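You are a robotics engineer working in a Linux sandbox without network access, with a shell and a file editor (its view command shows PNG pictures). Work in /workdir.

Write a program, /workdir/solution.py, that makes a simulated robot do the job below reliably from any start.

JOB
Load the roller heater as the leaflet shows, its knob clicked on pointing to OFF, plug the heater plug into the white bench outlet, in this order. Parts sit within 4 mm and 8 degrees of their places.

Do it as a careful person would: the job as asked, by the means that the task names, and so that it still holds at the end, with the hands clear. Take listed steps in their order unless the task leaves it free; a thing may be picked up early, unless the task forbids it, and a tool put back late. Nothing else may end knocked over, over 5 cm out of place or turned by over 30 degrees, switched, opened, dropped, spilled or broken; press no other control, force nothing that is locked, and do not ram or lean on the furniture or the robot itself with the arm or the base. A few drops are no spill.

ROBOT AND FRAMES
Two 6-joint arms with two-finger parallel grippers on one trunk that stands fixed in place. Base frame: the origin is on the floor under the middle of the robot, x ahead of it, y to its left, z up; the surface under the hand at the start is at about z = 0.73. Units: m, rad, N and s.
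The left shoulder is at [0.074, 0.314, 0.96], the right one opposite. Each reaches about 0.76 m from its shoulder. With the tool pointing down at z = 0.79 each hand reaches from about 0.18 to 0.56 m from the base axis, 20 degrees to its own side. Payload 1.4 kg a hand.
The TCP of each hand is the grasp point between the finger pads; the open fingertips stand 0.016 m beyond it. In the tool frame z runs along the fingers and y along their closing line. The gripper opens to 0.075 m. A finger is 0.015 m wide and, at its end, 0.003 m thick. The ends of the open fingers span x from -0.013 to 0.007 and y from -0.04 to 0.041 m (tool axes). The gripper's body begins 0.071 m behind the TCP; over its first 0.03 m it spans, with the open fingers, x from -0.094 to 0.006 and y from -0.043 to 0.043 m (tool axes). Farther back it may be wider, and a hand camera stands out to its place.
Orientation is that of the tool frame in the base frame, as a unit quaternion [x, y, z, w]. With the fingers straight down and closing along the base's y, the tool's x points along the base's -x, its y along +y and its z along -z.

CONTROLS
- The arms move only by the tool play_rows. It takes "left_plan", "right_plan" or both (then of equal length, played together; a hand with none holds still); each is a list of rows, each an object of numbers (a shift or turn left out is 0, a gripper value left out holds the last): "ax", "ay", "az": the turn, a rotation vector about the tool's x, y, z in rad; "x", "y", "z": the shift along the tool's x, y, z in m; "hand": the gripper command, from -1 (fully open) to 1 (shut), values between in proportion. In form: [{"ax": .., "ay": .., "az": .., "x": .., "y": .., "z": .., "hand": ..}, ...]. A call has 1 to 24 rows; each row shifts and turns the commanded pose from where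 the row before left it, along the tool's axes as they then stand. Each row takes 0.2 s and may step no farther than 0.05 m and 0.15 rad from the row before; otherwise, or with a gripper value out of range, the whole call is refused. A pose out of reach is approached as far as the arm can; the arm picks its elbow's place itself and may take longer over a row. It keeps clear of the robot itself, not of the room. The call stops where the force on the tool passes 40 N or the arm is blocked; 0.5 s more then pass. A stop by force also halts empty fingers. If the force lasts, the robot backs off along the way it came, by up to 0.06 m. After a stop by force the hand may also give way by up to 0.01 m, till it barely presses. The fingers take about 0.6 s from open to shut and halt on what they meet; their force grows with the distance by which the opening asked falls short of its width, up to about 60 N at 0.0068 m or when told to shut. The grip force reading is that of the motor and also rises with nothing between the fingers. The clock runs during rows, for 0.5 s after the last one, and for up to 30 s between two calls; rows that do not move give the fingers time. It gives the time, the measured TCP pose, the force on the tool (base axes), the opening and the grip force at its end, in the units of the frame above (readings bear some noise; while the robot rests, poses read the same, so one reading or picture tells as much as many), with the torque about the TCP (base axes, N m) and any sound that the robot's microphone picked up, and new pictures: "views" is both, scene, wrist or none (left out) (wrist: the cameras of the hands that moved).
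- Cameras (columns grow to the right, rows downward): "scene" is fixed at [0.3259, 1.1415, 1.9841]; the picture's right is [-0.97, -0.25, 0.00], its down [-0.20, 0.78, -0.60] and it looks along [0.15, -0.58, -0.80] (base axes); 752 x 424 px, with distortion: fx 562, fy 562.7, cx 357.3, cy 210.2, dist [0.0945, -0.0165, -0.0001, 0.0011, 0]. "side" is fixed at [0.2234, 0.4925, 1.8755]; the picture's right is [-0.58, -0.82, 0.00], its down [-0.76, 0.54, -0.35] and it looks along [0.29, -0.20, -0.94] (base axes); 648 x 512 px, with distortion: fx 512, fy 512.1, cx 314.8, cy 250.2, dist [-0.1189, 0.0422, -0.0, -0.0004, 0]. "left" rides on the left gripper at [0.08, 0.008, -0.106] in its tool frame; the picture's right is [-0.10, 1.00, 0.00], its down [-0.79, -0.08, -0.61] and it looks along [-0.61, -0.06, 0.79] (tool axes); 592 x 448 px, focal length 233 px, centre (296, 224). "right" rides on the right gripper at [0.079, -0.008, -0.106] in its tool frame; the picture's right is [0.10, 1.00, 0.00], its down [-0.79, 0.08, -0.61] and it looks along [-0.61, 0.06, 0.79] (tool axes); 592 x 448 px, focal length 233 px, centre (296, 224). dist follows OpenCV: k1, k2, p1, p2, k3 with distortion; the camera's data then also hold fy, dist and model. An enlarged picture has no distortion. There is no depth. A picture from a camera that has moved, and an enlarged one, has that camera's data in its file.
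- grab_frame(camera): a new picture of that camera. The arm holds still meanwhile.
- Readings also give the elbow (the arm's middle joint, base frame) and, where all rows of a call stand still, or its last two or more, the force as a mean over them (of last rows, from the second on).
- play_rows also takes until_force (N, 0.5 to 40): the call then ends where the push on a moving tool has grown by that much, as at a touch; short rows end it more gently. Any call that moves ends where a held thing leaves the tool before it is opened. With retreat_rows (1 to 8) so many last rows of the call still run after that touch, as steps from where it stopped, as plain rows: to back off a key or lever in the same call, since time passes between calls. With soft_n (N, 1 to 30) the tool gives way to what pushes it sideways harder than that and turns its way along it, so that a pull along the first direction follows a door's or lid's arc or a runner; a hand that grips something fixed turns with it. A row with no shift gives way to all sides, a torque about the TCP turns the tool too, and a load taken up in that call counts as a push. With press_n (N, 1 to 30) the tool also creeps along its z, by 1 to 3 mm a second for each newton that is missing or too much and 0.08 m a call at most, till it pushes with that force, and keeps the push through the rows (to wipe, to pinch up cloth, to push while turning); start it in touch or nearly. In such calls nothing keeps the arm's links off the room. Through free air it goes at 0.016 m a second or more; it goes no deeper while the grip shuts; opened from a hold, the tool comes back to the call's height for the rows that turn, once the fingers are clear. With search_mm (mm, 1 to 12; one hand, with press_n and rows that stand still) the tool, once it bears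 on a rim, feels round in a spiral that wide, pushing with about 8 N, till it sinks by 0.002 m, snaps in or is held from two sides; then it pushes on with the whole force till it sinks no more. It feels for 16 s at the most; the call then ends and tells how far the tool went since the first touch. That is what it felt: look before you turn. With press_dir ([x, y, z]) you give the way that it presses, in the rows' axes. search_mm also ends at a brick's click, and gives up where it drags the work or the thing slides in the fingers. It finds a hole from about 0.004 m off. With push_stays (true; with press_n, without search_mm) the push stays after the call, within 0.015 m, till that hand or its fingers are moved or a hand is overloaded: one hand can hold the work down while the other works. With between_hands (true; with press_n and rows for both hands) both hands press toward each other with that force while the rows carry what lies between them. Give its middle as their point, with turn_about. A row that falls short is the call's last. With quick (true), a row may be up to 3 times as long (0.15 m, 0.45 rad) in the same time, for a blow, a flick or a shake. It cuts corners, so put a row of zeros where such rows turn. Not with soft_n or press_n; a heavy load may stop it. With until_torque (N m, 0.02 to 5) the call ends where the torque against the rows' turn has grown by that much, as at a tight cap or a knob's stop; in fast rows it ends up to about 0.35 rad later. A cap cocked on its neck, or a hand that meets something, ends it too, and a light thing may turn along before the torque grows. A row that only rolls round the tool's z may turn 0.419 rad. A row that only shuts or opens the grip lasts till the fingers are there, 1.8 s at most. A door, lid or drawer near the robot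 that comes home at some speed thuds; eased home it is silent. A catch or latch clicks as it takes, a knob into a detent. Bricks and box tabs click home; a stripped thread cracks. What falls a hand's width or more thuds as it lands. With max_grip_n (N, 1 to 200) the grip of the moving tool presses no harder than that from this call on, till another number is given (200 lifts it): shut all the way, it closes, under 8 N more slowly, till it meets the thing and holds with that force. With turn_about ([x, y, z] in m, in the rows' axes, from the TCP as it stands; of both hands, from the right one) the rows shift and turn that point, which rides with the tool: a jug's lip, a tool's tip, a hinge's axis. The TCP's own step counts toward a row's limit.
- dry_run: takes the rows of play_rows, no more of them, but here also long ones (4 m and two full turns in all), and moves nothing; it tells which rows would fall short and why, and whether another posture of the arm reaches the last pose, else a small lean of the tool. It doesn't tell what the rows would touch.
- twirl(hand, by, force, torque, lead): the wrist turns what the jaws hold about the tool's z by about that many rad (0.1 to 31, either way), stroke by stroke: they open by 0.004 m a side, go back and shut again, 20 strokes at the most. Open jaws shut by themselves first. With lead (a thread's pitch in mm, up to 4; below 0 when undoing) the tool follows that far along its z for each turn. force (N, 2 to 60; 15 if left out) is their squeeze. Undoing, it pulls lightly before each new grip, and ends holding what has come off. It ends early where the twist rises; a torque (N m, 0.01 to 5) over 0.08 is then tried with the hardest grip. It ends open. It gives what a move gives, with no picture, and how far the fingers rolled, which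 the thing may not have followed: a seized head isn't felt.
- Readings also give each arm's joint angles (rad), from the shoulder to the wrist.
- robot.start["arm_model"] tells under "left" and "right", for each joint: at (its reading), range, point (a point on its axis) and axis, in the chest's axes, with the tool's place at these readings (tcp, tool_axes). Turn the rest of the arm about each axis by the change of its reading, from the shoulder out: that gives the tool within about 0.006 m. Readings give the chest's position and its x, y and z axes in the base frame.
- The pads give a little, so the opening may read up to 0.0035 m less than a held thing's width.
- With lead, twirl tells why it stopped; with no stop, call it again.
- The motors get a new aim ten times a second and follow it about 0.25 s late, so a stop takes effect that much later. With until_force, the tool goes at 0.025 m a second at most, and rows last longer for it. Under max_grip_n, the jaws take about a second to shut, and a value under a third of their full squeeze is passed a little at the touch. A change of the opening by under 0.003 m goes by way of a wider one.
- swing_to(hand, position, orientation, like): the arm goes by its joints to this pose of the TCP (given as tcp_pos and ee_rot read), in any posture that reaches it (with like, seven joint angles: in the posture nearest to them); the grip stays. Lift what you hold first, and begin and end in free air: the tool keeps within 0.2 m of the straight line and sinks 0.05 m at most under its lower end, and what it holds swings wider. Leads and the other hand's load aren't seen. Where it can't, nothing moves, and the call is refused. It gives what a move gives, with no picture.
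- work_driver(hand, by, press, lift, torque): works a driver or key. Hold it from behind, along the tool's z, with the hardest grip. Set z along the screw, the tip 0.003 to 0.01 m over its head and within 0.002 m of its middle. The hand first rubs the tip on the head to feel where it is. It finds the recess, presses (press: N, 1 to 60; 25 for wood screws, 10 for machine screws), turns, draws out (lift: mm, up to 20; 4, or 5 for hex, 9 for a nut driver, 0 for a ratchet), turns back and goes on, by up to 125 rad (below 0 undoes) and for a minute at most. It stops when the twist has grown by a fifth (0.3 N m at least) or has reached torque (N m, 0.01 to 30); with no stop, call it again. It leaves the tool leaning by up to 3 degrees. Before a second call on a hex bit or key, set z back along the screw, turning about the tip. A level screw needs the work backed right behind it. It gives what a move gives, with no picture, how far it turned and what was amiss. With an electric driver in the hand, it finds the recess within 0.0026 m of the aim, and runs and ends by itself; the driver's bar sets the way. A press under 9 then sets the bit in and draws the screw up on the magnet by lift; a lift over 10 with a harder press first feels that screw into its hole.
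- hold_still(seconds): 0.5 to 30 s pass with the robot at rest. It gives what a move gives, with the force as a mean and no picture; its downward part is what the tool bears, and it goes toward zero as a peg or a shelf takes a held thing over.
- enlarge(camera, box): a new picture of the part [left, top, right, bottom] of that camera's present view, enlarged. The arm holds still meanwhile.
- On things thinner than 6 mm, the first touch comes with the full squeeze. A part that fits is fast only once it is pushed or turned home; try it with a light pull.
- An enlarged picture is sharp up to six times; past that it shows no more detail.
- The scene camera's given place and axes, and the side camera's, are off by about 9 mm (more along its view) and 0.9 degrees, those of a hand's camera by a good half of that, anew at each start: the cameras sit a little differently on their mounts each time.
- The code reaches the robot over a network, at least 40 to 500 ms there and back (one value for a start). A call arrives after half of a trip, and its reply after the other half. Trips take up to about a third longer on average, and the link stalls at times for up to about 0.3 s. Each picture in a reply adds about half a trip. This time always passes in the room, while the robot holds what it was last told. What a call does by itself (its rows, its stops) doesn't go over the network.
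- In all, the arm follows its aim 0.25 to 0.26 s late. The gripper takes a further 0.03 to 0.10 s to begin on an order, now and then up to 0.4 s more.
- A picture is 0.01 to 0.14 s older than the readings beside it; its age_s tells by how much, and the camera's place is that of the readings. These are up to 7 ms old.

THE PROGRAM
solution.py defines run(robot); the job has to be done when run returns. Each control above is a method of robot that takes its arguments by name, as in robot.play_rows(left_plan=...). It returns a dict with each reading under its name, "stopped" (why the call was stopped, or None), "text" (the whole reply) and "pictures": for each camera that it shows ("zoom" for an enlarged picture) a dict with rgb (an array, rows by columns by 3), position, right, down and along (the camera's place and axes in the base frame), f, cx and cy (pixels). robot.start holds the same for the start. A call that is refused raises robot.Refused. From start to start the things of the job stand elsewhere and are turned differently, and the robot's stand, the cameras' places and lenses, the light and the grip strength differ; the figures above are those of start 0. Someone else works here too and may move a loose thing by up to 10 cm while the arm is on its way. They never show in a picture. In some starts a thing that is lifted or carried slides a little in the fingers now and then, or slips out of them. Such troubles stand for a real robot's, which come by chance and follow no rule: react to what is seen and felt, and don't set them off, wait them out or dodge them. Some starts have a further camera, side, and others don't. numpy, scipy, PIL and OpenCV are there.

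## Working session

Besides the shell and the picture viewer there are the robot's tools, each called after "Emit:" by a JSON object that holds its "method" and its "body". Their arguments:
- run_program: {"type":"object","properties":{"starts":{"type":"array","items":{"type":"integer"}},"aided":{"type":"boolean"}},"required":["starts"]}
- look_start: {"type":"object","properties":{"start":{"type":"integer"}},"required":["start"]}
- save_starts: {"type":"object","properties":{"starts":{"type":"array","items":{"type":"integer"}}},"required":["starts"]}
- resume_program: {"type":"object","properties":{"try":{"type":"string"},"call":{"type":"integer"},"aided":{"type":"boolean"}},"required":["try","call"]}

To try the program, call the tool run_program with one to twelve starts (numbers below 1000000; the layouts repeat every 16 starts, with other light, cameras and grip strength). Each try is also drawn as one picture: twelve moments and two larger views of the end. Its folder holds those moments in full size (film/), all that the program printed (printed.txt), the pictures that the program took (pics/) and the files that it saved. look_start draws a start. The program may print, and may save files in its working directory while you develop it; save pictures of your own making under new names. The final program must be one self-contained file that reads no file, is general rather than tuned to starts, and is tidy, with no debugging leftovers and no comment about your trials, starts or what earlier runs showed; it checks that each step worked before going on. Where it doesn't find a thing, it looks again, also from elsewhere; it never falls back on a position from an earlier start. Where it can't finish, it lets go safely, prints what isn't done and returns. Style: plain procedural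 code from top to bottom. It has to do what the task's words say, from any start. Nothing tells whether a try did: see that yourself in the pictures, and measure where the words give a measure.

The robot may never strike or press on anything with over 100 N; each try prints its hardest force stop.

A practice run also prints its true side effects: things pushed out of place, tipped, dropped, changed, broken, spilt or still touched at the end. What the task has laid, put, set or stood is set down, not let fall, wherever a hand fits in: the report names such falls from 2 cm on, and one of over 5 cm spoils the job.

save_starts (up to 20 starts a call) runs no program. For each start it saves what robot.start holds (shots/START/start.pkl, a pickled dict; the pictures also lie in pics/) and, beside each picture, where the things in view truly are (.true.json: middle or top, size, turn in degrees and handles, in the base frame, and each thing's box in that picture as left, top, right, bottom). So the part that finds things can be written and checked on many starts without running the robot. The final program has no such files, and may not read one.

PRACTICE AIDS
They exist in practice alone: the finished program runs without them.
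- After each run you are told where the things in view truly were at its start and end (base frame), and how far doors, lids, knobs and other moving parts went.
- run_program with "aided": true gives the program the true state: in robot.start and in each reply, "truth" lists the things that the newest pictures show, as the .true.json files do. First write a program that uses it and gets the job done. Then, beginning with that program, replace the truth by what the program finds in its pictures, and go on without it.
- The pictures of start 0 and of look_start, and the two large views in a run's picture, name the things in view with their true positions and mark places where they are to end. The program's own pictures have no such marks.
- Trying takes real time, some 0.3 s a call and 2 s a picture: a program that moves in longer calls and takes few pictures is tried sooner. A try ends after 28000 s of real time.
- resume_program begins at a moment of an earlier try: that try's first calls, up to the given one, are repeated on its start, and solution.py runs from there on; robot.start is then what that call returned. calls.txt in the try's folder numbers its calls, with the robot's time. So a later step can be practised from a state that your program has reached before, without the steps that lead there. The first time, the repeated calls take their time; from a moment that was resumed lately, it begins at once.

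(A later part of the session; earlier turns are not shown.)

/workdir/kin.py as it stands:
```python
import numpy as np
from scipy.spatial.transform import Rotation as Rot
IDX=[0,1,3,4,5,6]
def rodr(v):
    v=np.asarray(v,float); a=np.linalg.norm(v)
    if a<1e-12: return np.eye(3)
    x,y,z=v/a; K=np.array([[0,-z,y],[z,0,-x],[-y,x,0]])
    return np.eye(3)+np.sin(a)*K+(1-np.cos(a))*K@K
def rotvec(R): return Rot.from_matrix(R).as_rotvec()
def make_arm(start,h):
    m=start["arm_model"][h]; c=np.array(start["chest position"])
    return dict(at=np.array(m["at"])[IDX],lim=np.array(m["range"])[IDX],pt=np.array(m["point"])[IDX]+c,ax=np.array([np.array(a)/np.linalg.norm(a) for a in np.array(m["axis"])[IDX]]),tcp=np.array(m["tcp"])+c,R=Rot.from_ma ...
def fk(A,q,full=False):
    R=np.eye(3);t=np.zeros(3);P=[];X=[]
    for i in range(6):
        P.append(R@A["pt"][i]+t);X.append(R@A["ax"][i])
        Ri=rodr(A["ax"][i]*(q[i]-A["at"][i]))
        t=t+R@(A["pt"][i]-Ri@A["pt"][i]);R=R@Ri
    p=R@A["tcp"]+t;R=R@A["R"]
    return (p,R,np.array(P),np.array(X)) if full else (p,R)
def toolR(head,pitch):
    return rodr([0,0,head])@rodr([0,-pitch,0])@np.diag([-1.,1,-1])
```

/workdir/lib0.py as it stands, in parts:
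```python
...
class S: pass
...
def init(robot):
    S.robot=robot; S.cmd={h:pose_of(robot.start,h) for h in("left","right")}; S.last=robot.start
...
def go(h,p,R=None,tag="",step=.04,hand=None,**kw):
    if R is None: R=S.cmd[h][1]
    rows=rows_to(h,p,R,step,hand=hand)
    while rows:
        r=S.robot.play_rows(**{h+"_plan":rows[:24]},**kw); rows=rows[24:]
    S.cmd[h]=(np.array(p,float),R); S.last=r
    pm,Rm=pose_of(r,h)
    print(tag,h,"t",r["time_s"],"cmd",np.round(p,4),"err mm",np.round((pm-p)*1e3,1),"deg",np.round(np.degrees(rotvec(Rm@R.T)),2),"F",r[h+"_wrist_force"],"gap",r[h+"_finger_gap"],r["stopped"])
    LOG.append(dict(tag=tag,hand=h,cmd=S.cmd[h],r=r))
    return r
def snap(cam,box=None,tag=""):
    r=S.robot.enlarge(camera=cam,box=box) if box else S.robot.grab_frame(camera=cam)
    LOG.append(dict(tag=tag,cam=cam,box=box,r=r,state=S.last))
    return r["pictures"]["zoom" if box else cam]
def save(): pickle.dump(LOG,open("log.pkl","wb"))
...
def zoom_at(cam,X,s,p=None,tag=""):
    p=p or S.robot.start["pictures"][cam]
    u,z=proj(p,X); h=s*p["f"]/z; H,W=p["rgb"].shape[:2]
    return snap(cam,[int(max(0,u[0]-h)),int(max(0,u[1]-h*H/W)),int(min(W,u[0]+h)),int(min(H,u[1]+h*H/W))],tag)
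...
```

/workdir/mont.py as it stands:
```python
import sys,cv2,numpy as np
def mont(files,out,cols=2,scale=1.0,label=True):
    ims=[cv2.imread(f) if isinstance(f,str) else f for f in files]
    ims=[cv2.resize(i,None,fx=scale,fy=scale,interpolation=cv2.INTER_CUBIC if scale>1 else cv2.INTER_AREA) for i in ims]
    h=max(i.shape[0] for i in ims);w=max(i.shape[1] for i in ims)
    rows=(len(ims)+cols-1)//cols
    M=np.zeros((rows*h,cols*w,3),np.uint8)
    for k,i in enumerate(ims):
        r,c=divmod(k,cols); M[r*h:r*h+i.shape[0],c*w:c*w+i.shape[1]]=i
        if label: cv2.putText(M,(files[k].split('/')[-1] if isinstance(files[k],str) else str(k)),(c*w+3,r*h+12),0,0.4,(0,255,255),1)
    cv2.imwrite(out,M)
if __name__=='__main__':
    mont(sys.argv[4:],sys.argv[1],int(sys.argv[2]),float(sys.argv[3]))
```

View /workdir/tmp/a.png

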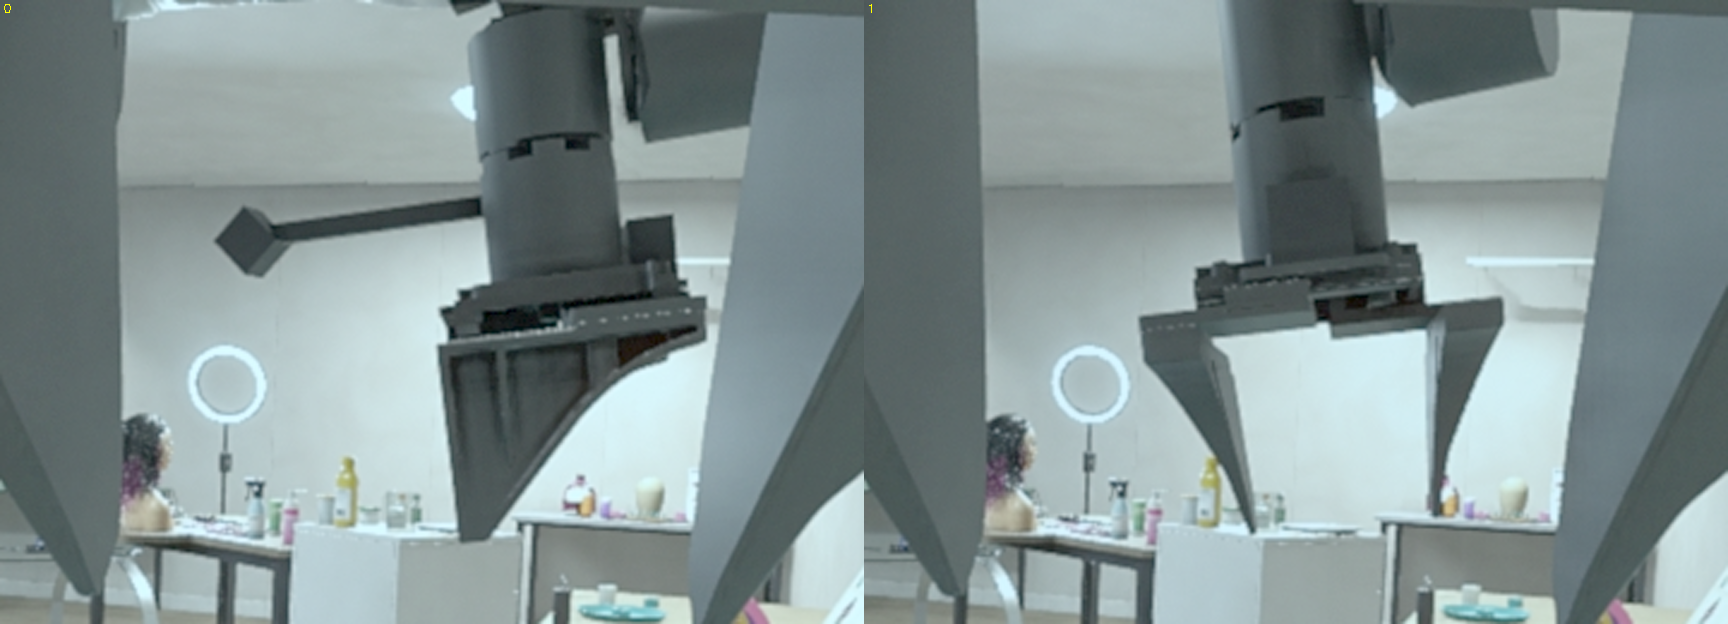

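```bash
cd /workdir
cat >> kin.py <<'EOF'
UP=np.array([0,0,1.])
def ik(h,p,R):
    """joint angles (in the right arm's sense) and the least margins, or None"""
    base=np.array([.06,.3 if h=="left" else -.3,.96])
    W=np.asarray(p)-.1663*R[:,2]-.044*R[:,0]-base
    q1=np.arctan2(W[1],W[0]); u=np.array([np.cos(q1),np.sin(q1),0]); n=np.cross(UP,u)
    z=R[:,2]; q5=np.arcsin(np.clip(z@n,-1,1)); el=np.arctan2(z[2],z@u)
    r=np.hypot(W[0],W[1])-.02-.074*np.cos(el); zz=W[2]-.074*np.sin(el); d=np.hypot(r,zz)
    a,b=.264,.25224
    if d>a+b or d<.03: return None
    up=np.arctan2(zz,r)+np.arccos((a*a+d*d-b*b)/(2*a*d)); g=np.arccos((a*a+b*b-d*d)/(2*a*b))
    q2=np.pi/2-up; q3=g-.2402; fore=up-np.pi+q3
    q4=(fore-el+np.pi)%(2*np.pi)-np.pi
    x0=np.sin(el)*u-np.cos(el)*UP
    q6=np.arctan2(np.cross(x0,R[:,0])@z,x0@R[:,0])
    return np.array([q1,q2,q3,q4,q5,q6]),a+b-d
EOF
python3 - <<'EOF'
import pickle,numpy as np
from kin import *
np.set_printoptions(precision=3,suppress=True,linewidth=200)
d=pickle.load(open(f'shots/0/start.pkl','rb'))
for h in ('left','right'):
    A=make_arm(d,h)
    for q in ([.3,.4,1.2,.7,1.2,.5],[-.5,1.0,2.2,-.3,2.2,-1.5]):
        print(h,q,ik(h,*fk(A,q)))
EOF
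```

```text
left [0.3, 0.4, 1.2, 0.7, 1.2, 0.5] (array([-0.3  ,  0.399,  1.941,  0.7  , -0.371, -0.5  ]), np.float64(0.05835518823743702))
left [-0.5, 1.0, 2.2, -0.3, 2.2, -1.5] (array([ 0.501,  1.   ,  0.941, -0.3  ,  0.629,  1.5  ]), np.float64(0.22862240963933067))
right [0.3, 0.4, 1.2, 0.7, 1.2, 0.5] (array([0.3  , 0.399, 1.941, 0.7  , 0.371, 0.5  ]), np.float64(0.05839226963814753))
right [-0.5, 1.0, 2.2, -0.3, 2.2, -1.5] (array([-0.5  ,  0.999,  0.94 , -0.3  , -0.629, -1.5  ]), np.float64(0.22871299604927098))
```

```bash
cd /workdir; sed -i 's/^    print(tag,h,"t"\(.*\)$/    print(tag,h,"t"\1/' lib0.py; python3 - <<'EOF'
s=open('/workdir/lib0.py').read()
s=s.replace('    print(tag,h,"t"','    say(tag,h,"t"')
s+='''
def say(*a):
    with open("log.txt","a") as f: print(*a,file=f)
def ok(h,p,R,m=.012):
    s=ik(h,p,R)
    if s is None: return False
    q,mm=s
    return mm>m and -1.4<q[1]<1.95 and .2<q[2]<3.0 and abs(q[3])<1.46 and abs(q[4])<1.46 and abs(q[5])<1.98
def path_ok(h,p,R,frm=None):
    p0,R0=frm or S.cmd[h]; w=rotvec(R0.T@R)
    return all(ok(h,p0+(np.array(p)-p0)*t,R0@rodr(w*t),.008) for t in np.linspace(.1,1,10))
'''
open('/workdir/lib0.py','w').write(s)
EOF
cat > exp.py <<'EOF'
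def run(robot):
    init(robot)
    rng=np.random.default_rng(int(robot.start["left_tcp_pos"][1]*1e4))
    park={"left":[.25,.52,.98],"right":[.25,-.45,.98]}
    for h in park: go(h,park[h],toolR(0,0))
    r=robot.dry_run(left_plan=[dict(x=-.02)]); say(r)
    r=robot.dry_run(left_plan=[dict(x=-.5)]); say(r)
    for cam in ("scene","side"):
        if cam in robot.start["pictures"]:
            snap(cam); zoom_at(cam,[.57,.28,.77],.24); zoom_at(cam,[.5,.1,.77],.42)
    C=np.array([.57,.28,.78])
    for h,N in (("left",26),("right",12)):
        n=0
        for it in range(100000):
            p=rng.uniform([.3,-.1,.88],[.62,.62,1.0]) if h=="left" else rng.uniform([.3,-.25,.88],[.6,.15,1.0])
            head=np.arctan2(C[1]-p[1],C[0]-p[0]+.1)+rng.uniform(-.5,.5)
            R=toolR(head,rng.uniform(-.1,.85))
            cam=p+R@[.08,0,-.106]; d=R.T@(C-cam); z=d@[-.61,0,.79]
            v=d@[-.79,0,-.61]/z; u=d[1]/z
            if z<.1 or not(-.62<v<-.2 and abs(u)<.6) or not path_ok(h,p,R): continue
            go(h,p,R,"cal"); snap(h,tag="cal"); n+=1
            if n>=N: break
        go(h,[.35,.3 if h=="left" else -.2,.98],toolR(0,0.2))
        go(h,park[h],toolR(0,0))
    save()
EOF
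cat kin.py lib0.py exp.py > solution.py
```

```text
(no output)
```

Emit:
{"method": "run_program", "body": {"starts": [1,3,14,7]}}

```text
start 1: the program ran to its end; ended at 90 s after 90 calls; force stops 0; side effects: none; picture: runs/006_start1/film.png
truly, at the start (base frame, m): large heated roller middle [0.33, 0.051, 0.761], turned 64.0 degrees; large heated roller middle [0.377, -0.134, 0.761], turned 84.0 degrees; large heated roller middle [0.713, 0.347, 0.761], turned -117.0 degrees; large heated roller middle [0.297, -0.083, 0.761], turned -55.0 degrees; medium heated roller middle [0.513, -0.08, 0.761], turned -48.0 degrees; medium heated roller middle [0.737, 0.131, 0.761], turned 143.0 degrees; medium heated roller middle [0.447, 0.154, 0.761], turned -94.0 degrees; medium heated roller middle [0.389, 0.265, 0.761], turned -14.0 degrees; small heated roller middle [0.367, 0.118, 0.761], turned 38.0 degrees; small heated roller middle [0.517, 0.13, 0.761], turned 170.0 degrees; small heated roller middle [0.441, 0.387, 0.761], turned 1.0 degrees; small heated roller middle [0.494, 0.025, 0.761], turned -97.0 degrees; small heated roller middle [0.356, 0.313, 0.761], turned 96.0 degrees; roller pin pot middle [0.408, 0.491, 0.752], turned -127.0 degrees; clear roller cover middle [0.621, 0.697, 0.779], turned -93.0 degrees; heat knob middle [0.457, 0.444, 0.739], turned 51.0 degrees
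truly, at the end (base frame, m): large heated roller middle [0.33, 0.051, 0.761], turned 64.0 degrees; large heated roller middle [0.377, -0.134, 0.761], turned 84.0 degrees; large heated roller middle [0.713, 0.347, 0.761], turned -117.0 degrees; large heated roller middle [0.297, -0.083, 0.761], turned -55.0 degrees; medium heated roller middle [0.513, -0.08, 0.761], turned -48.0 degrees; medium heated roller middle [0.737, 0.131, 0.761], turned 143.0 degrees; medium heated roller middle [0.447, 0.154, 0.761], turned -94.0 degrees; medium heated roller middle [0.389, 0.265, 0.761], turned -14.0 degrees; small heated roller middle [0.367, 0.118, 0.761], turned 38.0 degrees; small heated roller middle [0.517, 0.13, 0.761], turned 170.0 degrees; small heated roller middle [0.441, 0.387, 0.761], turned 1.0 degrees; small heated roller middle [0.494, 0.025, 0.761], turned -97.0 degrees; small heated roller middle [0.356, 0.313, 0.761], turned 96.0 degrees; roller pin pot middle [0.408, 0.491, 0.752], turned -127.0 degrees; clear roller cover middle [0.621, 0.697, 0.779], turned -93.0 degrees; heat knob middle [0.457, 0.444, 0.739], turned 51.0 degrees

start 3: the program ran to its end; ended at 96 s after 90 calls; force stops 0; side effects: none; picture: runs/006_start3/film.png
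truly, at the start (base frame, m): large heated roller middle [0.35, 0.126, 0.761], turned -117.0 degrees; large heated roller middle [0.405, 0.067, 0.761], turned 56.0 degrees; large heated roller middle [0.37, 0.195, 0.761], turned 131.0 degrees; large heated roller middle [0.287, -0.008, 0.761], turned 176.0 degrees; medium heated roller middle [0.395, -0.063, 0.761], turned 141.0 degrees; medium heated roller middle [0.379, 0.439, 0.761], turned 35.0 degrees; medium heated roller middle [0.324, -0.092, 0.761], turned -119.0 degrees; medium heated roller middle [0.469, 0.021, 0.761], turned -147.0 degrees; small heated roller middle [0.476, -0.219, 0.761], turned 164.0 degrees; small heated roller middle [0.335, 0.039, 0.761], turned 67.0 degrees; small heated roller middle [0.344, 0.261, 0.761], turned 77.0 degrees; small heated roller middle [0.264, 0.054, 0.761], turned -21.0 degrees; small heated roller middle [0.428, -0.007, 0.761], turned -108.0 degrees; roller pin pot middle [0.423, 0.714, 0.752], turned -158.0 degrees; clear roller cover middle [0.576, 0.754, 0.779], turned 135.0 degrees; heat knob middle [0.523, 0.553, 0.739], turned -62.0 degrees
truly, at the end (base frame, m): large heated roller middle [0.35, 0.126, 0.761], turned -117.0 degrees; large heated roller middle [0.405, 0.067, 0.761], turned 56.0 degrees; large heated roller middle [0.37, 0.195, 0.761], turned 131.0 degrees; large heated roller middle [0.287, -0.008, 0.761], turned 176.0 degrees; medium heated roller middle [0.395, -0.063, 0.761], turned 141.0 degrees; medium heated roller middle [0.379, 0.439, 0.761], turned 35.0 degrees; medium heated roller middle [0.324, -0.092, 0.761], turned -119.0 degrees; medium heated roller middle [0.469, 0.021, 0.761], turned -147.0 degrees; small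 heated roller middle [0.476, -0.219, 0.761], turned 164.0 degrees; small heated roller middle [0.335, 0.039, 0.761], turned 67.0 degrees; small heated roller middle [0.344, 0.261, 0.761], turned 77.0 degrees; small heated roller middle [0.264, 0.054, 0.761], turned -21.0 degrees; small heated roller middle [0.428, -0.007, 0.761], turned -108.0 degrees; roller pin pot middle [0.423, 0.714, 0.752], turned -158.0 degrees; clear roller cover middle [0.576, 0.754, 0.779], turned 135.0 degrees; heat knob middle [0.523, 0.553, 0.739], turned -62.0 degrees

start 14: the program ran to its end; ended at 119 s after 90 calls; force stops 0; side effects: none; picture: runs/006_start14/film.png
truly, at the start (base frame, m): large heated roller middle [0.449, -0.087, 0.761], turned -82.0 degrees; large heated roller middle [0.399, 0.068, 0.761], turned -102.0 degrees; large heated roller middle [0.441, 0.253, 0.761], turned -166.0 degrees; large heated roller middle [0.481, -0.173, 0.761], turned -21.0 degrees; medium heated roller middle [0.388, -0.284, 0.761], turned 45.0 degrees; medium heated roller middle [0.363, -0.062, 0.761], turned 136.0 degrees; medium heated roller middle [0.32, -0.17, 0.761], turned -4.0 degrees; medium heated roller middle [0.781, 0.141, 0.761], turned 104.0 degrees; small heated roller middle [0.395, -0.209, 0.761], turned 153.0 degrees; small heated roller middle [0.495, 0.062, 0.761], turned -77.0 degrees; small heated roller middle [0.598, -0.291, 0.761], turned 57.0 degrees; small heated roller middle [0.388, -0.113, 0.761], turned -109.0 degrees; small heated roller middle [0.402, 0.164, 0.761], turned -126.0 degrees; roller pin pot middle [0.457, 0.365, 0.752], turned 82.0 degrees; clear roller cover middle [0.605, 0.566, 0.779], turned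 -127.0 degrees; heat knob middle [0.44, 0.474, 0.739], turned 53.0 degrees
truly, at the end (base frame, m): large heated roller middle [0.449, -0.087, 0.761], turned -82.0 degrees; large heated roller middle [0.399, 0.068, 0.761], turned -102.0 degrees; large heated roller middle [0.441, 0.253, 0.761], turned -166.0 degrees; large heated roller middle [0.481, -0.173, 0.761], turned -21.0 degrees; medium heated roller middle [0.388, -0.284, 0.761], turned 45.0 degrees; medium heated roller middle [0.363, -0.062, 0.761], turned 136.0 degrees; medium heated roller middle [0.32, -0.17, 0.761], turned -4.0 degrees; medium heated roller middle [0.781, 0.141, 0.761], turned 104.0 degrees; small heated roller middle [0.395, -0.209, 0.761], turned 153.0 degrees; small heated roller middle [0.495, 0.062, 0.761], turned -77.0 degrees; small heated roller middle [0.598, -0.291, 0.761], turned 57.0 degrees; small heated roller middle [0.388, -0.113, 0.761], turned -109.0 degrees; small heated roller middle [0.402, 0.164, 0.761], turned -126.0 degrees; roller pin pot middle [0.457, 0.365, 0.752], turned 82.0 degrees; clear roller cover middle [0.605, 0.566, 0.779], turned -127.0 degrees; heat knob middle [0.44, 0.474, 0.739], turned 53.0 degrees

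start 7: the program ran to its end; ended at 104 s after 90 calls; force stops 0; side effects: none; picture: runs/006_start7/film.png
truly, at the start (base frame, m): large heated roller middle [0.378, 0.239, 0.761], turned 96.0 degrees; large heated roller middle [0.397, 0.166, 0.761], turned 124.0 degrees; large heated roller middle [0.518, 0.016, 0.761], turned 27.0 degrees; large heated roller middle [0.502, -0.215, 0.761], turned 153.0 degrees; medium heated roller middle [0.378, 0.073, 0.761], turned -1.0 degrees; medium heated roller middle [0.432, 0.043, 0.761], turned -63.0 degrees; medium heated roller middle [0.419, -0.099, 0.761], turned 129.0 degrees; medium heated roller middle [0.441, 0.42, 0.761], turned -33.0 degrees; small heated roller middle [0.423, -0.186, 0.761], turned 52.0 degrees; small heated roller middle [0.484, -0.087, 0.761], turned 170.0 degrees; small heated roller middle [0.465, -0.008, 0.761], turned -65.0 degrees; small heated roller middle [0.424, -0.033, 0.761], turned 118.0 degrees; small heated roller middle [0.384, -0.262, 0.761], turned -89.0 degrees; roller pin pot middle [0.574, 0.446, 0.752], turned -94.0 degrees; clear roller cover middle [0.651, 0.64, 0.779], turned -83.0 degrees; heat knob middle [0.484, 0.378, 0.739], turned -112.0 degrees
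truly, at the end (base frame, m): large heated roller middle [0.378, 0.239, 0.761], turned 96.0 degrees; large heated roller middle [0.397, 0.166, 0.761], turned 124.0 degrees; large heated roller middle [0.518, 0.016, 0.761], turned 27.0 degrees; large heated roller middle [0.502, -0.215, 0.761], turned 153.0 degrees; medium heated roller middle [0.378, 0.073, 0.761], turned -1.0 degrees; medium heated roller middle [0.432, 0.043, 0.761], turned -63.0 degrees; medium heated roller middle [0.419, -0.099, 0.761], turned 129.0 degrees; medium heated roller middle [0.441, 0.42, 0.761], turned -33.0 degrees; small heated roller middle [0.423, -0.186, 0.761], turned 52.0 degrees; small heated roller middle [0.484, -0.087, 0.761], turned 170.0 degrees; small heated roller middle [0.465, -0.008, 0.761], turned -65.0 degrees; small heated roller middle [0.424, -0.033, 0.761], turned 118.0 degrees; small heated roller middle [0.384, -0.262, 0.761], turned -89.0 degrees; roller pin pot middle [0.574, 0.446, 0.752], turned -94.0 degrees; clear roller cover middle [0.651, 0.64, 0.779], turned -83.0 degrees; heat knob middle [0.484, 0.378, 0.739], turned -112.0 degrees
```

```bash
cd /workdir; d=runs/006_start1; head -8 $d/log.txt | cut -c1-700; grep -c None $d/log.txt; wc -l $d/log.txt
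```

```text
 left t 2.3 cmd [0.25 0.52 0.98] err mm [-2.5 -0.2  1.2] deg [0.34 0.46 0.11] F [0.2, -0.2, 0.4] gap 0.0751 None
 right t 5.3 cmd [ 0.25 -0.45  0.98] err mm [-3.6 -3.2 -0.2] deg [-0.57  0.34  0.11] F [-2.9, 0.6, -1.5] gap 0.075 None
{'stopped': None, 'text': 'every row is in reach', 'every row is in reach': '', 'pictures': {}}
{'stopped': None, 'text': 'left hand would fall short: row 1 (row 1: joint 4 at its end (1 is at the shoulder); short by 0.361 m and 0.0 rad; no clear posture reaches the last pose from here)', 'left hand would fall short': 'row 1 (row 1: joint 4 at its end (1 is at the shoulder); short by 0.361 m and 0.0 rad; no clear posture reaches the last pose from here)', 'pictures': {}}
cal left t 8.8 cmd [0.408  0.3678 0.9559] err mm [ 1.3  2.2 -1.7] deg [0.05 0.27 0.04] F [1.1, 0.6, 0.9] gap 0.0751 None
cal left t 10.8 cmd [0.4848 0.2939 0.9234] err mm [-1.2  1.1  0.8] deg [-0.    0.12 -0.19] F [-3.4, 0.3, -1.4] gap 0.0751 None
cal left t 12.8 cmd [0.4768 0.2954 0.9389] err mm [-0.  -0.   1.9] deg [ 0.14 -0.08  0.07] F [-3.8, 0.4, -1.9] gap 0.0751 None
cal left t 14.8 cmd [0.5459 0.2537 0.9508] err mm [-0.6  0.7  2.8] deg [-0.32 -0.14 -0.4 ] F [-6.1, 1.2, -2.3] gap 0.0751 None
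46
46 runs/006_start1/log.txt
```

```bash
cd /workdir; cat > vis.py <<'EOF'
import cv2
from scipy.optimize import least_squares
def camera(p):
    R=Rot.from_matrix(np.array([p["right"],p["down"],p["along"]]).T).as_matrix()
    return dict(rgb=p["rgb"],R=R,p=np.array(p["position"],float),f=np.array([p["f"],p.get("fy",p["f"])]),c=np.array([p["cx"],p["cy"]]),dist=p.get("dist"))
def project(cam,X):
    Y=(np.asarray(X)-cam["p"])@cam["R"]; z=np.maximum(Y[...,2:],1e-3); n=Y[...,:2]/z
    if cam["dist"] is not None:
        k1,k2,p1,p2,k3=cam["dist"]; x,y=n[...,0],n[...,1]; r=np.minimum(x*x+y*y,2.); g=1+r*(k1+r*(k2+r*k3))
        n=np.stack([x*g+2*p1*x*y+p2*(r+2*x*x),y*g+p1*(r+2*y*y)+2*p2*x*y],-1)
    return n*cam["f"]+cam["c"]-PIX
PIX=0.5
def ortho(cam,z,x0,x1,y0,y1,res=.001):
    xs=np.arange(x0,x1,res);ys=np.arange(y0,y1,res)
    X=np.stack(np.broadcast_arrays(xs[:,None],ys[None,:],z),-1)
    u=project(cam,X).astype(np.float32)
    return cv2.remap(cam["rgb"],u[...,0],u[...,1],cv2.INTER_CUBIC)
def moved(cam,v):
    c=dict(cam);c["p"]=cam["p"]+v[:3];c["R"]=rodr(v[3:6])@cam["R"];return c
EOF
cat > dev.py <<'EOF'
import pickle,json,glob,sys
for f in ("kin.py","vis.py"): exec(open("/workdir/"+f).read())
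from mont import mont
np.set_printoptions(precision=4,suppress=True,linewidth=200)
TR=pickle.load(open('/workdir/truth.pkl','rb'))
def loadlog(d): return pickle.load(open(d+'/log.pkl','rb'))
def save(f,rgb): cv2.imwrite(f,rgb[...,::-1])
def loadpic(f):
    j=json.load(open(f.replace('.png','.json')));j["rgb"]=cv2.imread(f)[...,::-1].copy();return camera(j)
EOF
python3 - <<'EOF'
exec(open('dev.py').read())
ims=[]
for s in (1,3):
    L=[l for l in loadlog(f'runs/006_start{s}') if 'cam' in l]
    cams=[camera(list(l['r']['pictures'].values())[0]) for l in L[3:6]]
    c=cams[2]
    dots=np.array([t['centre'][:2]+[.792] for t in TR[s] if 'heated' in t['name']])
    g=c['rgb'].min(2).astype(np.float32); g=cv2.GaussianBlur(g,(0,0),1.5)-cv2.GaussianBlur(g,(0,0),5)
    best=[]
    u=project(c,dots)
    ins=(u[:,0]>25)&(u[:,0]<620)&(u[:,1]>25)&(u[:,1]<485);u=u[ins];dots=dots[ins]
    sc=sum(cv2.getRectSubPix(g,(51,51),tuple(map(float,p))) for p in u); j=np.unravel_index(sc.argmax(),sc.shape); u=u+[j[1]-25,j[0]-25]
    for it in range(3):
        U=[]
        for p in u:
            w=np.maximum(cv2.getRectSubPix(g,(11,11),tuple(map(float,p)))-5,0)**2; yy,xx=np.mgrid[-5:6,-5:6]
            U.append(p+[(w*xx).sum()/w.sum(),(w*yy).sum()/w.sum()])
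        u=np.array(U)
    r=least_squares(lambda v:np.r_[(project(moved(c,v),dots)-u).ravel()/.4,v[:3]/.009,v[3:]/.015],np.zeros(6),loss='soft_l1')
    print(s,r.x,r.fun[:-6].std())
    cz=moved(cams[1],r.x)
    o=ortho(cz,.766,.44,.72,.12,.5,.0004); o=o[::-1,::-1].copy()
    ims.append(o[...,::-1])
mont(ims,'tmp/a.png',2,1)
EOF
```

```text
1 [ 0.0034 -0.001   0.001  -0.005   0.0026  0.0029] 0.5992463550636944
3 [ 0.0001 -0.001   0.0019 -0.0008  0.0017 -0.0041] 0.4995402570456127
```

View /workdir/tmp/a.png

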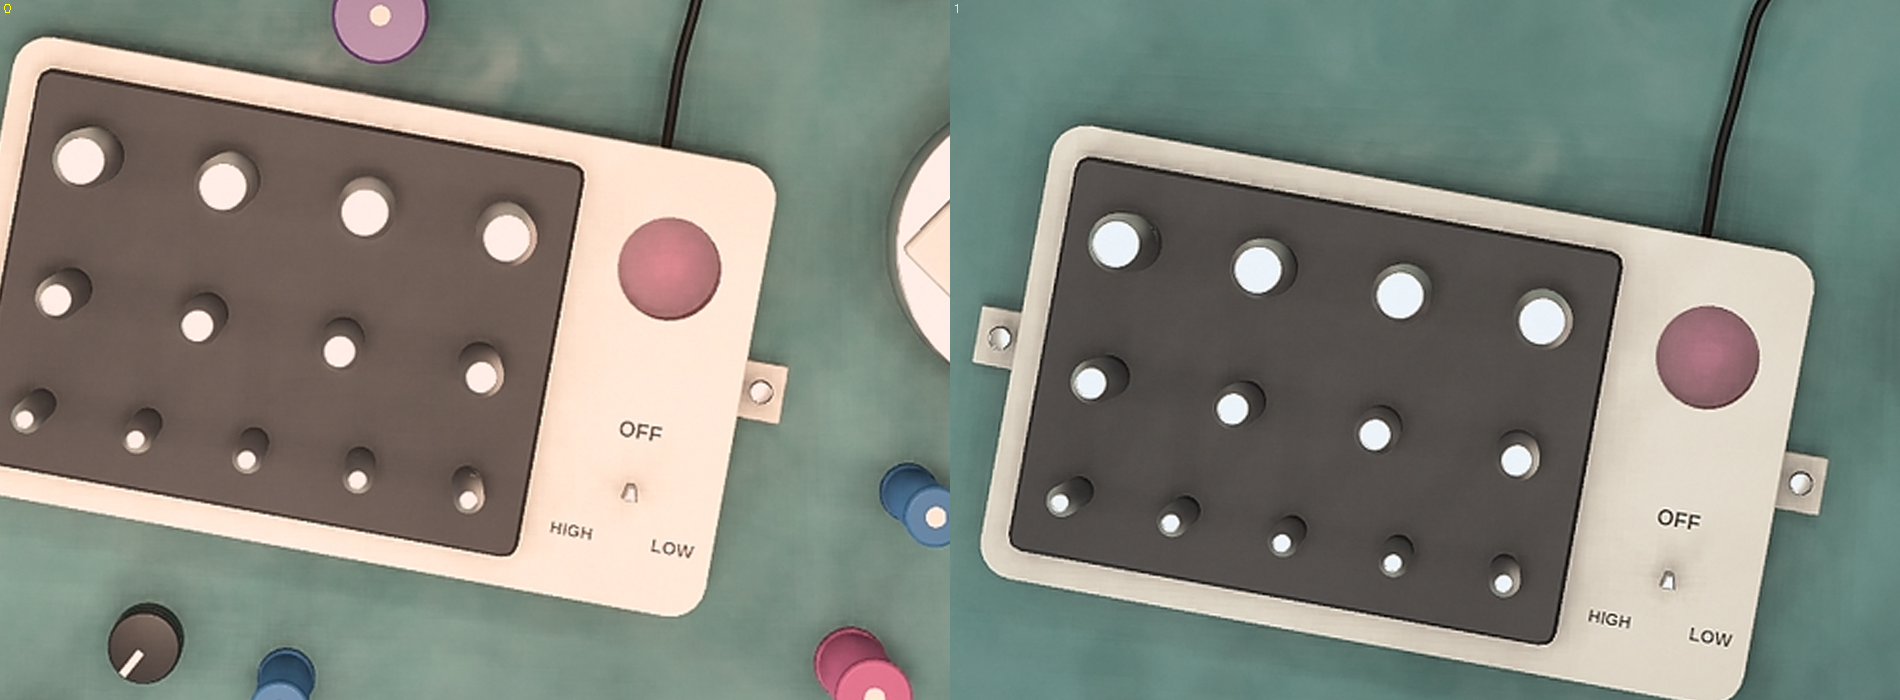

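```bash
cd /workdir; cat >> vis.py <<'EOF'
def unit(v): return v/np.maximum(np.linalg.norm(v,axis=-1,keepdims=True),1e-12)
def sample(img,u):
    u=np.asarray(u,np.float32); flat=u.reshape(-1,2); n=len(flat); w=1024; pad=(-n)%w
    m=np.concatenate([flat,np.zeros((pad,2),np.float32)]).reshape(-1,w,2)
    out=cv2.remap(img,m[...,0],m[...,1],cv2.INTER_LINEAR,borderMode=cv2.BORDER_REPLICATE)
    return out.reshape((-1,)+img.shape[2:])[:n].reshape(u.shape[:-1]+img.shape[2:])
def smooth(cam):
    if "img" not in cam: cam["img"]=cv2.GaussianBlur(cam["rgb"].astype(np.float32),(0,0),.7)
    return cam["img"]
# an edge set is an array of rows: point (3), tangent (3), outward direction (3), polarity (+1: brighter outside, -1: darker, 0: either)
def edge_rows(X,T,N,pol=0):
    X=np.atleast_2d(X); return np.hstack([X,np.broadcast_to(T,X.shape),np.broadcast_to(N,X.shape),np.broadcast_to(np.reshape(pol,(-1,1)),(len(X),1))])
def ring(c,r,n=32,pol=0):
    a=(np.arange(n)+.5)*2*np.pi/n; N=np.stack([np.cos(a),np.sin(a),0*a],1)
    return edge_rows(c+r*N,np.cross(UP,N),N,pol)
def line(a,b,N,n,pol=0):
    a,b=np.array(a,float),np.array(b,float); t=((np.arange(n)+.5)/n)[:,None]
    return edge_rows(a+(b-a)*t,unit(b-a),np.array(N,float),pol)
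def outline(x0,x1,y0,y1,z,r,nx,ny,pol=0):
    return np.vstack([line([x0,y0+r,z],[x0,y1-r,z],[-1,0,0],ny,pol),line([x1,y0+r,z],[x1,y1-r,z],[1,0,0],ny,pol),
                      line([x0+r,y0,z],[x1-r,y0,z],[0,-1,0],nx,pol),line([x0+r,y1,z],[x1-r,y1,z],[0,1,0],nx,pol)])
def flanks(xy,r,z0,z1,eye,n=5,pol=0):
    d=eye[:2]-xy; dist=np.linalg.norm(d); a=np.arctan2(d[1],d[0]); b=np.arccos(min(r/dist,1.)); out=[]
    for s in (-1,1):
        N=np.array([np.cos(a+s*b),np.sin(a+s*b),0]); p=np.r_[xy,0]+r*N
        out.append(line(p+z0*UP,p+z1*UP,N,n,pol))
    return np.vstack(out)
def facing(E,eye): return ((eye-E[:,:3])*E[:,6:9]).sum(1)>0
def hidden(X,eye,posts,pad=0.):
    """which points lie behind upright cylinders (x, y, r, z0, z1)"""
    if len(posts)==0: return np.zeros(len(X),bool)
    P=np.asarray(posts,float); d=(eye-X)[:,None]; o=X[:,None,:2]-P[None,:,:2]
    a=(d[...,:2]**2).sum(-1)+1e-12; b=(o*d[...,:2]).sum(-1); q=b*b-a*((o*o).sum(-1)-(P[:,2]+pad)**2); s=np.sqrt(np.maximum(q,0))
    dz=np.where(np.abs(d[...,2])<1e-6,1e-6,d[...,2]); ta=(P[:,3]-X[:,None,2])/dz; tb=(P[:,4]+pad-X[:,None,2])/dz
    lo=np.maximum(np.maximum((-b-s)/a,np.minimum(ta,tb)),0); hi=np.minimum(np.minimum((-b+s)/a,np.maximum(ta,tb)),1)
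    own=((o*o).sum(-1)<(P[:,2]+pad+.001)**2)&(X[:,None,2]>P[:,3]-.001)&(X[:,None,2]<P[:,4]+.001)
    return ((q>0)&(hi>lo)&~own).any(1)
def in_image(cam,E,pose):
    p,R=pose; X=E[:,:3]@R.T+p; u=project(cam,X); t=unit(project(cam,X+1e-4*E[:,3:6]@R.T)-u); n=np.stack([-t[:,1],t[:,0]],1)
    n*=np.where(((project(cam,X+1e-4*E[:,6:9]@R.T)-u)*n).sum(1)<0,-1,1)[:,None]
    H,W=cam["rgb"].shape[:2]
    good=(u[:,0]>3)&(u[:,0]<W-4)&(u[:,1]>3)&(u[:,1]<H-4)&((X-cam["p"])@cam["R"][:,2]>.02)
    if "mask" in cam: good&=sample(cam["mask"],u)==0
    return u,t,n,good
def seek(cam,u,t,n,pol,reach):
    """offset along n to the best edge within reach pixels, and its strength"""
    k=np.arange(-int(2*reach)-3,int(2*reach)+4)*.5; base=u[:,None]+n[:,None]*k[None,:,None]
    v=sum(sample(smooth(cam),base+s*t[:,None]) for s in (-1.2,0,1.2))/3
    d=(v[:,3:]-v[:,:-3])/1.5; k=(k[3:]+k[:-3])/2; g=np.linalg.norm(d,axis=2)/3**.5
    g=np.where(pol[:,None]*d.sum(2)<0,0,g)
    peak=(g[:,1:-1]>=g[:,2:])&(g[:,1:-1]>g[:,:-2])
    j=(np.sqrt(np.minimum(g[:,1:-1],40))*peak*np.exp(-.5*(k[1:-1]/(.7*reach))**2)).argmax(1)+1; i=np.arange(len(u))
    a,b,c=g[i,j-1],g[i,j],g[i,j+1]
    return k[j]+.5*np.clip(.5*(a-c)/np.minimum(a-2*b+c,-1e-6),-1,1),b*peak[i,j-1]
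def stepped(pose,v): return pose[0]+v[:3],rodr(v[3:])@pose[1]
def fit_edges(cams,model,pose,sigma,reaches=(8,5,3,2,1.5),least=2.5,keep=None):
    """pose of a model (eye -> edge rows) that puts its edges on those of the pictures"""
    start=pose; W=np.diag(1/np.asarray(sigma,float)**2) if np.ndim(sigma)==1 else sigma; share=0.; count=0; A=W
    for reach in reaches:
        found=[]
        for cam in cams:
            E=model((cam["p"]-pose[0])@pose[1]); u,t,n,good=in_image(cam,E,pose)
            if good.sum()==0: continue
            E,u,t,n=E[good],u[good],t[good],n[good]; off,g=seek(cam,u,t,n,E[:,9],reach)
            found.append((cam,E,u+n*off[:,None],n,np.clip((g-least)/(3*least),0,1)))
        if not found: return start,0.,0,W
        for it in range(4):
            J=[];r=[];w=[]
            for cam,E,target,n,weight in found:
                L=E[:,:3]@pose[1].T; X=L+pose[0]; u=project(cam,X)
                G=np.stack([((project(cam,X+1e-5*e)-u)*n).sum(1)/1e-5 for e in np.eye(3)],1)
                J.append(np.hstack([G,np.cross(L,G)])); r.append(((target-u)*n).sum(1)); w.append(weight)
            J,r,w=np.vstack(J),np.concatenate(r),np.concatenate(w); s=max(.5,reach/(2.5+.5*it))
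            ww=w/(1+(r/s)**2)**2/(2*s)**2; off=np.r_[pose[0]-start[0],rotvec(pose[1]@start[1].T)]
            A=J.T@(J*ww[:,None])+W; pose=stepped(pose,np.linalg.solve(A,J.T@(ww*r)-W@off))
        hit=(np.abs(r)<.8)&(w>0); share=hit.mean(); count=int(hit.sum())
    if keep is not None: keep[:]=found
    return pose,share,count,A
def slide(cam,model,pose,span,rolls=(0,),step=2):
    """coarse search: the turn of the model about the camera that lays its edges best on the picture's"""
    if "grad" not in cam:
        s=cv2.GaussianBlur(cam["rgb"].astype(np.float32),(0,0),1.5)
        cam["grad"]=np.concatenate([cv2.Sobel(s,cv2.CV_32F,1,0)/8,cv2.Sobel(s,cv2.CV_32F,0,1)/8],2)
    G=cam["grad"]; H,Wd=G.shape[:2]; E=model((cam["p"]-pose[0])@pose[1]); k=np.arange(-span,span+1,step); best=(-1,pose)
    ray=unit(pose[0]+pose[1]@E[:,:3].mean(0)-cam["p"])
    for roll in rolls:
        Q=rodr(ray*roll); trial=(cam["p"]+Q@(pose[0]-cam["p"]),Q@pose[1]); u,t,n,good=in_image(cam,E,trial)
        if good.sum()<6: continue
        score=np.zeros((len(k),len(k)))
        for ui,ni,pol in zip(np.round(u[good]).astype(int),n[good],E[good,9]):
            g=G[np.clip(ui[1]+k,0,H-1)[:,None],np.clip(ui[0]+k,0,Wd-1)[None,:]]
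            d=g[...,:3]*ni[0]+g[...,3:]*ni[1]; c=g[...,3:]*ni[0]-g[...,:3]*ni[1]
            m=np.maximum(np.abs(d).sum(2)-np.abs(c).sum(2),0)/3
            score+=m/(m+6)*(pol*d.sum(2)>=0)
        j=np.unravel_index(score.argmax(),score.shape)
        if score[j]/good.sum()>best[0]:
            m=u[good].mean(0); a,b=(unit(cam["R"]@np.r_[(v+PIX-cam["c"])/cam["f"],1]) for v in (m,m+[k[j[1]],k[j[0]]]))
            Q=rodr(np.cross(a,b)); best=(score[j]/good.sum(),(cam["p"]+Q@(trial[0]-cam["p"]),Q@trial[1]))
    return best[1],best[0]
EOF
cat >> dev.py <<'EOF'
def draw(cam,model,pose,scale=2,img=None,col=(0,255,0)):
    im=cv2.resize(cam["rgb"][...,::-1],None,fx=scale,fy=scale,interpolation=cv2.INTER_CUBIC) if img is None else img
    E=model((cam["p"]-pose[0])@pose[1]);u,t,n,g=in_image(cam,E,pose)
    for a,b in zip(u[g],t[g]):
        a=(a+.5)*scale-.5
        cv2.line(im,tuple(((a-b*1.5)*16).astype(int)),tuple(((a+b*1.5)*16).astype(int)),col,1,cv2.LINE_AA,4)
    return im
EOF
cat > hm.py <<'EOF'
H0=dict(px=.0795,py=.111,zp=.037,zb=.033,zm=.02,bx=.092,by0=-.188,by1=.122,hx=.047,hy=-.149,hr=.0205,
 x0=.047,x1=-.006,x2=-.052,s0=.0555,s1=.0555,s2=.0435,r0=.012,r1=.0085,r2=.006,t0=.009,t1=.006,t2=.0035,zt=.082,sx=-.043,sy=-.149)
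def heater_model(H,occl=True,extra=()):
    pegs=[(H["x%d"%k],(i-(n-1)/2)*H["s%d"%k],H["r%d"%k],H["t%d"%k]) for k,n in enumerate((4,4,5)) for i in range(n)]
    def model(eye):
        a=outline(-H["px"],H["px"],-H["py"],H["py"],H["zp"],.006,16,24,1); a[facing(a,eye),2]=H["zb"]
        b=outline(-H["bx"],H["bx"],H["by0"],H["by1"],H["zb"],.015,16,28,-1); f=facing(b,eye); b[f,2]=H["zm"]
        E=[a,b,ring([H["hx"],H["hy"],H["zb"]],H["hr"],16,1)]
        for x,y,r,t in pegs:
            top=ring([x,y,H["zt"]],t,10)
            E+=[flanks(np.array([x,y]),r,H["zp"]+.012,H["zt"]-.008,eye,4),top]
        E=np.vstack(E)
        if not occl: return E
        return E[~hidden(E[:,:3],eye,[(x,y,r,H["zp"],H["zt"]) for x,y,r,t in pegs]+list(extra),.0005)]
    return model
def hand_mask(cam,tool,gap,pad=.002):
    p,R=tool; m=np.zeros(cam["rgb"].shape[:2],np.uint8)
    parts=[[(x,s*(gap/2+y),z) for z,x0,t in ((.017,-.005,.003),(-.005,-.022,.007),(-.06,-.07,.027)) for x in (x0-pad,.006+pad) for y in (-pad,t+pad) for z in (z+pad,)] for s in (-1,1)]
    parts.append([(x,y,z) for x in (-.094,.008) for y in (-gap/2-.03,gap/2+.03,-.045,.045) for z in (-.055,-.10)])
    for P in parts:
        u=project(cam,np.array(P)@R.T+p); cv2.fillConvexPoly(m,cv2.convexHull(np.clip(u,-4000,4000).astype(np.int32)),255)
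    return m
def pose_of(r,h): return np.array(r[h+"_tcp_pos"]),Rot.from_quat(r[h+"_ee_rot"]).as_matrix()
EOF
cat > t1.py <<'EOF'
exec(open('dev.py').read());exec(open('hm.py').read())
def fixcam(c,s):
    dots=np.array([t['centre'][:2]+[.792] for t in TR[s] if 'heated' in t['name']])
    g=c['rgb'].min(2).astype(np.float32); g=cv2.GaussianBlur(g,(0,0),1.5)-cv2.GaussianBlur(g,(0,0),5)
    u=project(c,dots);H,W=g.shape
    ins=(u[:,0]>25)&(u[:,0]<W-25)&(u[:,1]>25)&(u[:,1]<H-25);u=u[ins];dots=dots[ins]
    sc=sum(np.minimum(cv2.getRectSubPix(g,(51,51),tuple(map(float,p))),25) for p in u); sc=cv2.GaussianBlur(sc,(0,0),1); j=np.unravel_index(sc.argmax(),sc.shape); u=u+[j[1]-25,j[0]-25]
    for it in range(3):
        U=[]
        for p in u:
            w=np.maximum(cv2.getRectSubPix(g,(11,11),tuple(map(float,p)))-5,1e-3)**2; yy,xx=np.mgrid[-5:6,-5:6]
            U.append(p+[(w*xx).sum()/w.sum(),(w*yy).sum()/w.sum()])
        u=np.array(U)
    r=least_squares(lambda v:np.r_[(project(moved(c,v),dots)-u).ravel()/.4,v[:3]/.009,v[3:]/.015],np.zeros(6),loss='cauchy')
    return r.x,np.median(np.abs(r.fun[:-6]))
out={};ims=[]
for s in (1,3,14,7):
    L=[l for l in loadlog(f'runs/006_start{s}') if 'cam' in l]
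    cams=[camera(list(l['r']['pictures'].values())[0]) for l in L[:6]]
    fixed=[]
    for k in (0,3):
        v,e=fixcam(cams[k+2],s); print(s,k,v,e); fixed.append(moved(cams[k+1],v))
    M=heater_model(H0); best=(0,)
    for yaw in np.radians([-12,-6,0,6,12]):
        pose,sc=slide(fixed[1],M,(np.array([.57,.32,.73]),rodr([0,0,yaw])),150,step=3)
        if sc>best[0]: best=(sc,pose,yaw)
    pose=(np.r_[best[1][0][:2],.73],rodr([0,0,best[2]]))
    pose,sh,n,A=fit_edges(fixed[1:],M,pose,[.03,.03,1e-5,1e-5,1e-5,.2],(14,10,8,5,3,2))
    pose,sh,n,A=fit_edges(fixed,M,pose,[.03,.03,1e-5,1e-5,1e-5,.2],(5,3,2))
    print(s,best[0],pose[0],np.degrees(rotvec(pose[1])),sh,n)
    views=[]
    for l in L[6:]:
        h=l['cam'];c=camera(l['r']['pictures'][h]); c['mask']=hand_mask(c,pose_of(l['state'],h),.075)
        p2,sc=slide(c,M,pose,30,np.radians([-4,-2,0,2,4]))
        p2,sh,n,A=fit_edges([c],M,p2,[.02]*3+[.06]*3)
        views.append(dict(h=h,cam=c,pose=p2,state=l['state'],sh=sh,n=n)); c.pop('grad')
    print(' '.join('%.2f'%v['sh'] for v in views))
    out[s]=dict(pose=pose,fixed=fixed,views=views)
    if s==1:
        ims=[draw(fixed[0],M,pose,1.5)]+[draw(v['cam'],M,v['pose'],1.5) for v in (views[0],views[3],views[30])]
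for o in out.values():
    for v in o['views']: v['cam'].pop('img')
pickle.dump(out,open('cal.pkl','wb'))
mont(ims,'tmp/a.png',2,.8)
EOF
time python3 t1.py
```

```text
1 0 [ 0.0033 -0.0105 -0.0043  0.0005 -0.0066 -0.0028] 1.4686092376969029
1 3 [ 0.0024 -0.0008  0.0013 -0.0052  0.0018  0.0031] 0.3506081117443216
1 0.36542785610350936 [0.5946 0.3888 0.73  ] [ -0.       0.     -10.2499] 0.40554821664464996 307
0.54 0.59 0.53 0.65 0.59 0.72 0.59 0.52 0.54 0.59 0.68 0.46 0.61 0.55 0.61 0.56 0.58 0.51 0.66 0.63 0.56 0.51 0.44 0.54 0.68 0.62 0.77 0.71 0.67 0.80 0.75 0.69 0.65 0.36 0.67 0.74 0.80 0.71
3 0 [ 0.0036 -0.0083  0.0007 -0.0034  0.0063  0.0166] 0.357350160511416
3 3 [-0.0001 -0.0009  0.002  -0.0008  0.0014 -0.0041] 0.3770525022635596
3 0.43737080582408805 [0.5602 0.3536 0.73  ] [  0.       0.     -10.1915] 0.36093143596377747 279
0.65 0.66 0.70 0.67 0.71 0.72 0.57 0.74 0.50 0.60 0.54 0.54 0.66 0.68 0.65 0.57 0.52 0.54 0.56 0.67 0.65 0.70 0.55 0.57 0.70 0.62 0.67 0.75 0.74 0.77 0.77 0.72 0.71 0.70 0.64 0.78 0.67 0.81
14 0 [-0.0096  0.0014 -0.0035  0.0006 -0.0105 -0.0179] 0.2410890115404385
14 3 [ 0.0011 -0.0023  0.0061 -0.0084 -0.0057  0.0019] 0.2904775368421042
14 0.4547276983419761 [0.595  0.2478 0.73  ] [  0.      0.    -10.296] 0.46124523506988563 363
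0.51 0.67 0.70 0.52 0.76 0.61 0.64 0.74 0.68 0.63 0.63 0.69 0.70 0.49 0.57 0.69 0.62 0.62 0.70 0.64 0.65 0.60 0.59 0.63 0.56 0.63 0.56 0.74 0.67 0.53 0.67 0.76 0.75 0.65 0.76 0.64 0.70 0.71
7 0 [ 0.0048 -0.0025 -0.0025 -0.0039  0.01    0.0043] 0.2897331407460513
7 3 [ 0.001   0.0033  0.0072  0.0142  0.0044 -0.0023] 0.30480596839311147
7 0.4489905195123359 [0.5943 0.2463 0.73  ] [ -0.      -0.     -10.3717] 0.4054726368159204 326
0.65 0.54 0.64 0.69 0.66 0.63 0.63 0.78 0.63 0.59 0.68 0.61 0.71 0.63 0.55 0.62 0.57 0.60 0.69 0.68 0.68 0.68 0.55 0.59 0.59 0.59 0.69 0.68 0.71 0.57 0.27 0.68 0.69 0.67 0.66 0.75 0.75 0.71
real	2m54.476s
user	2m37.505s
sys	0m3.727s
```

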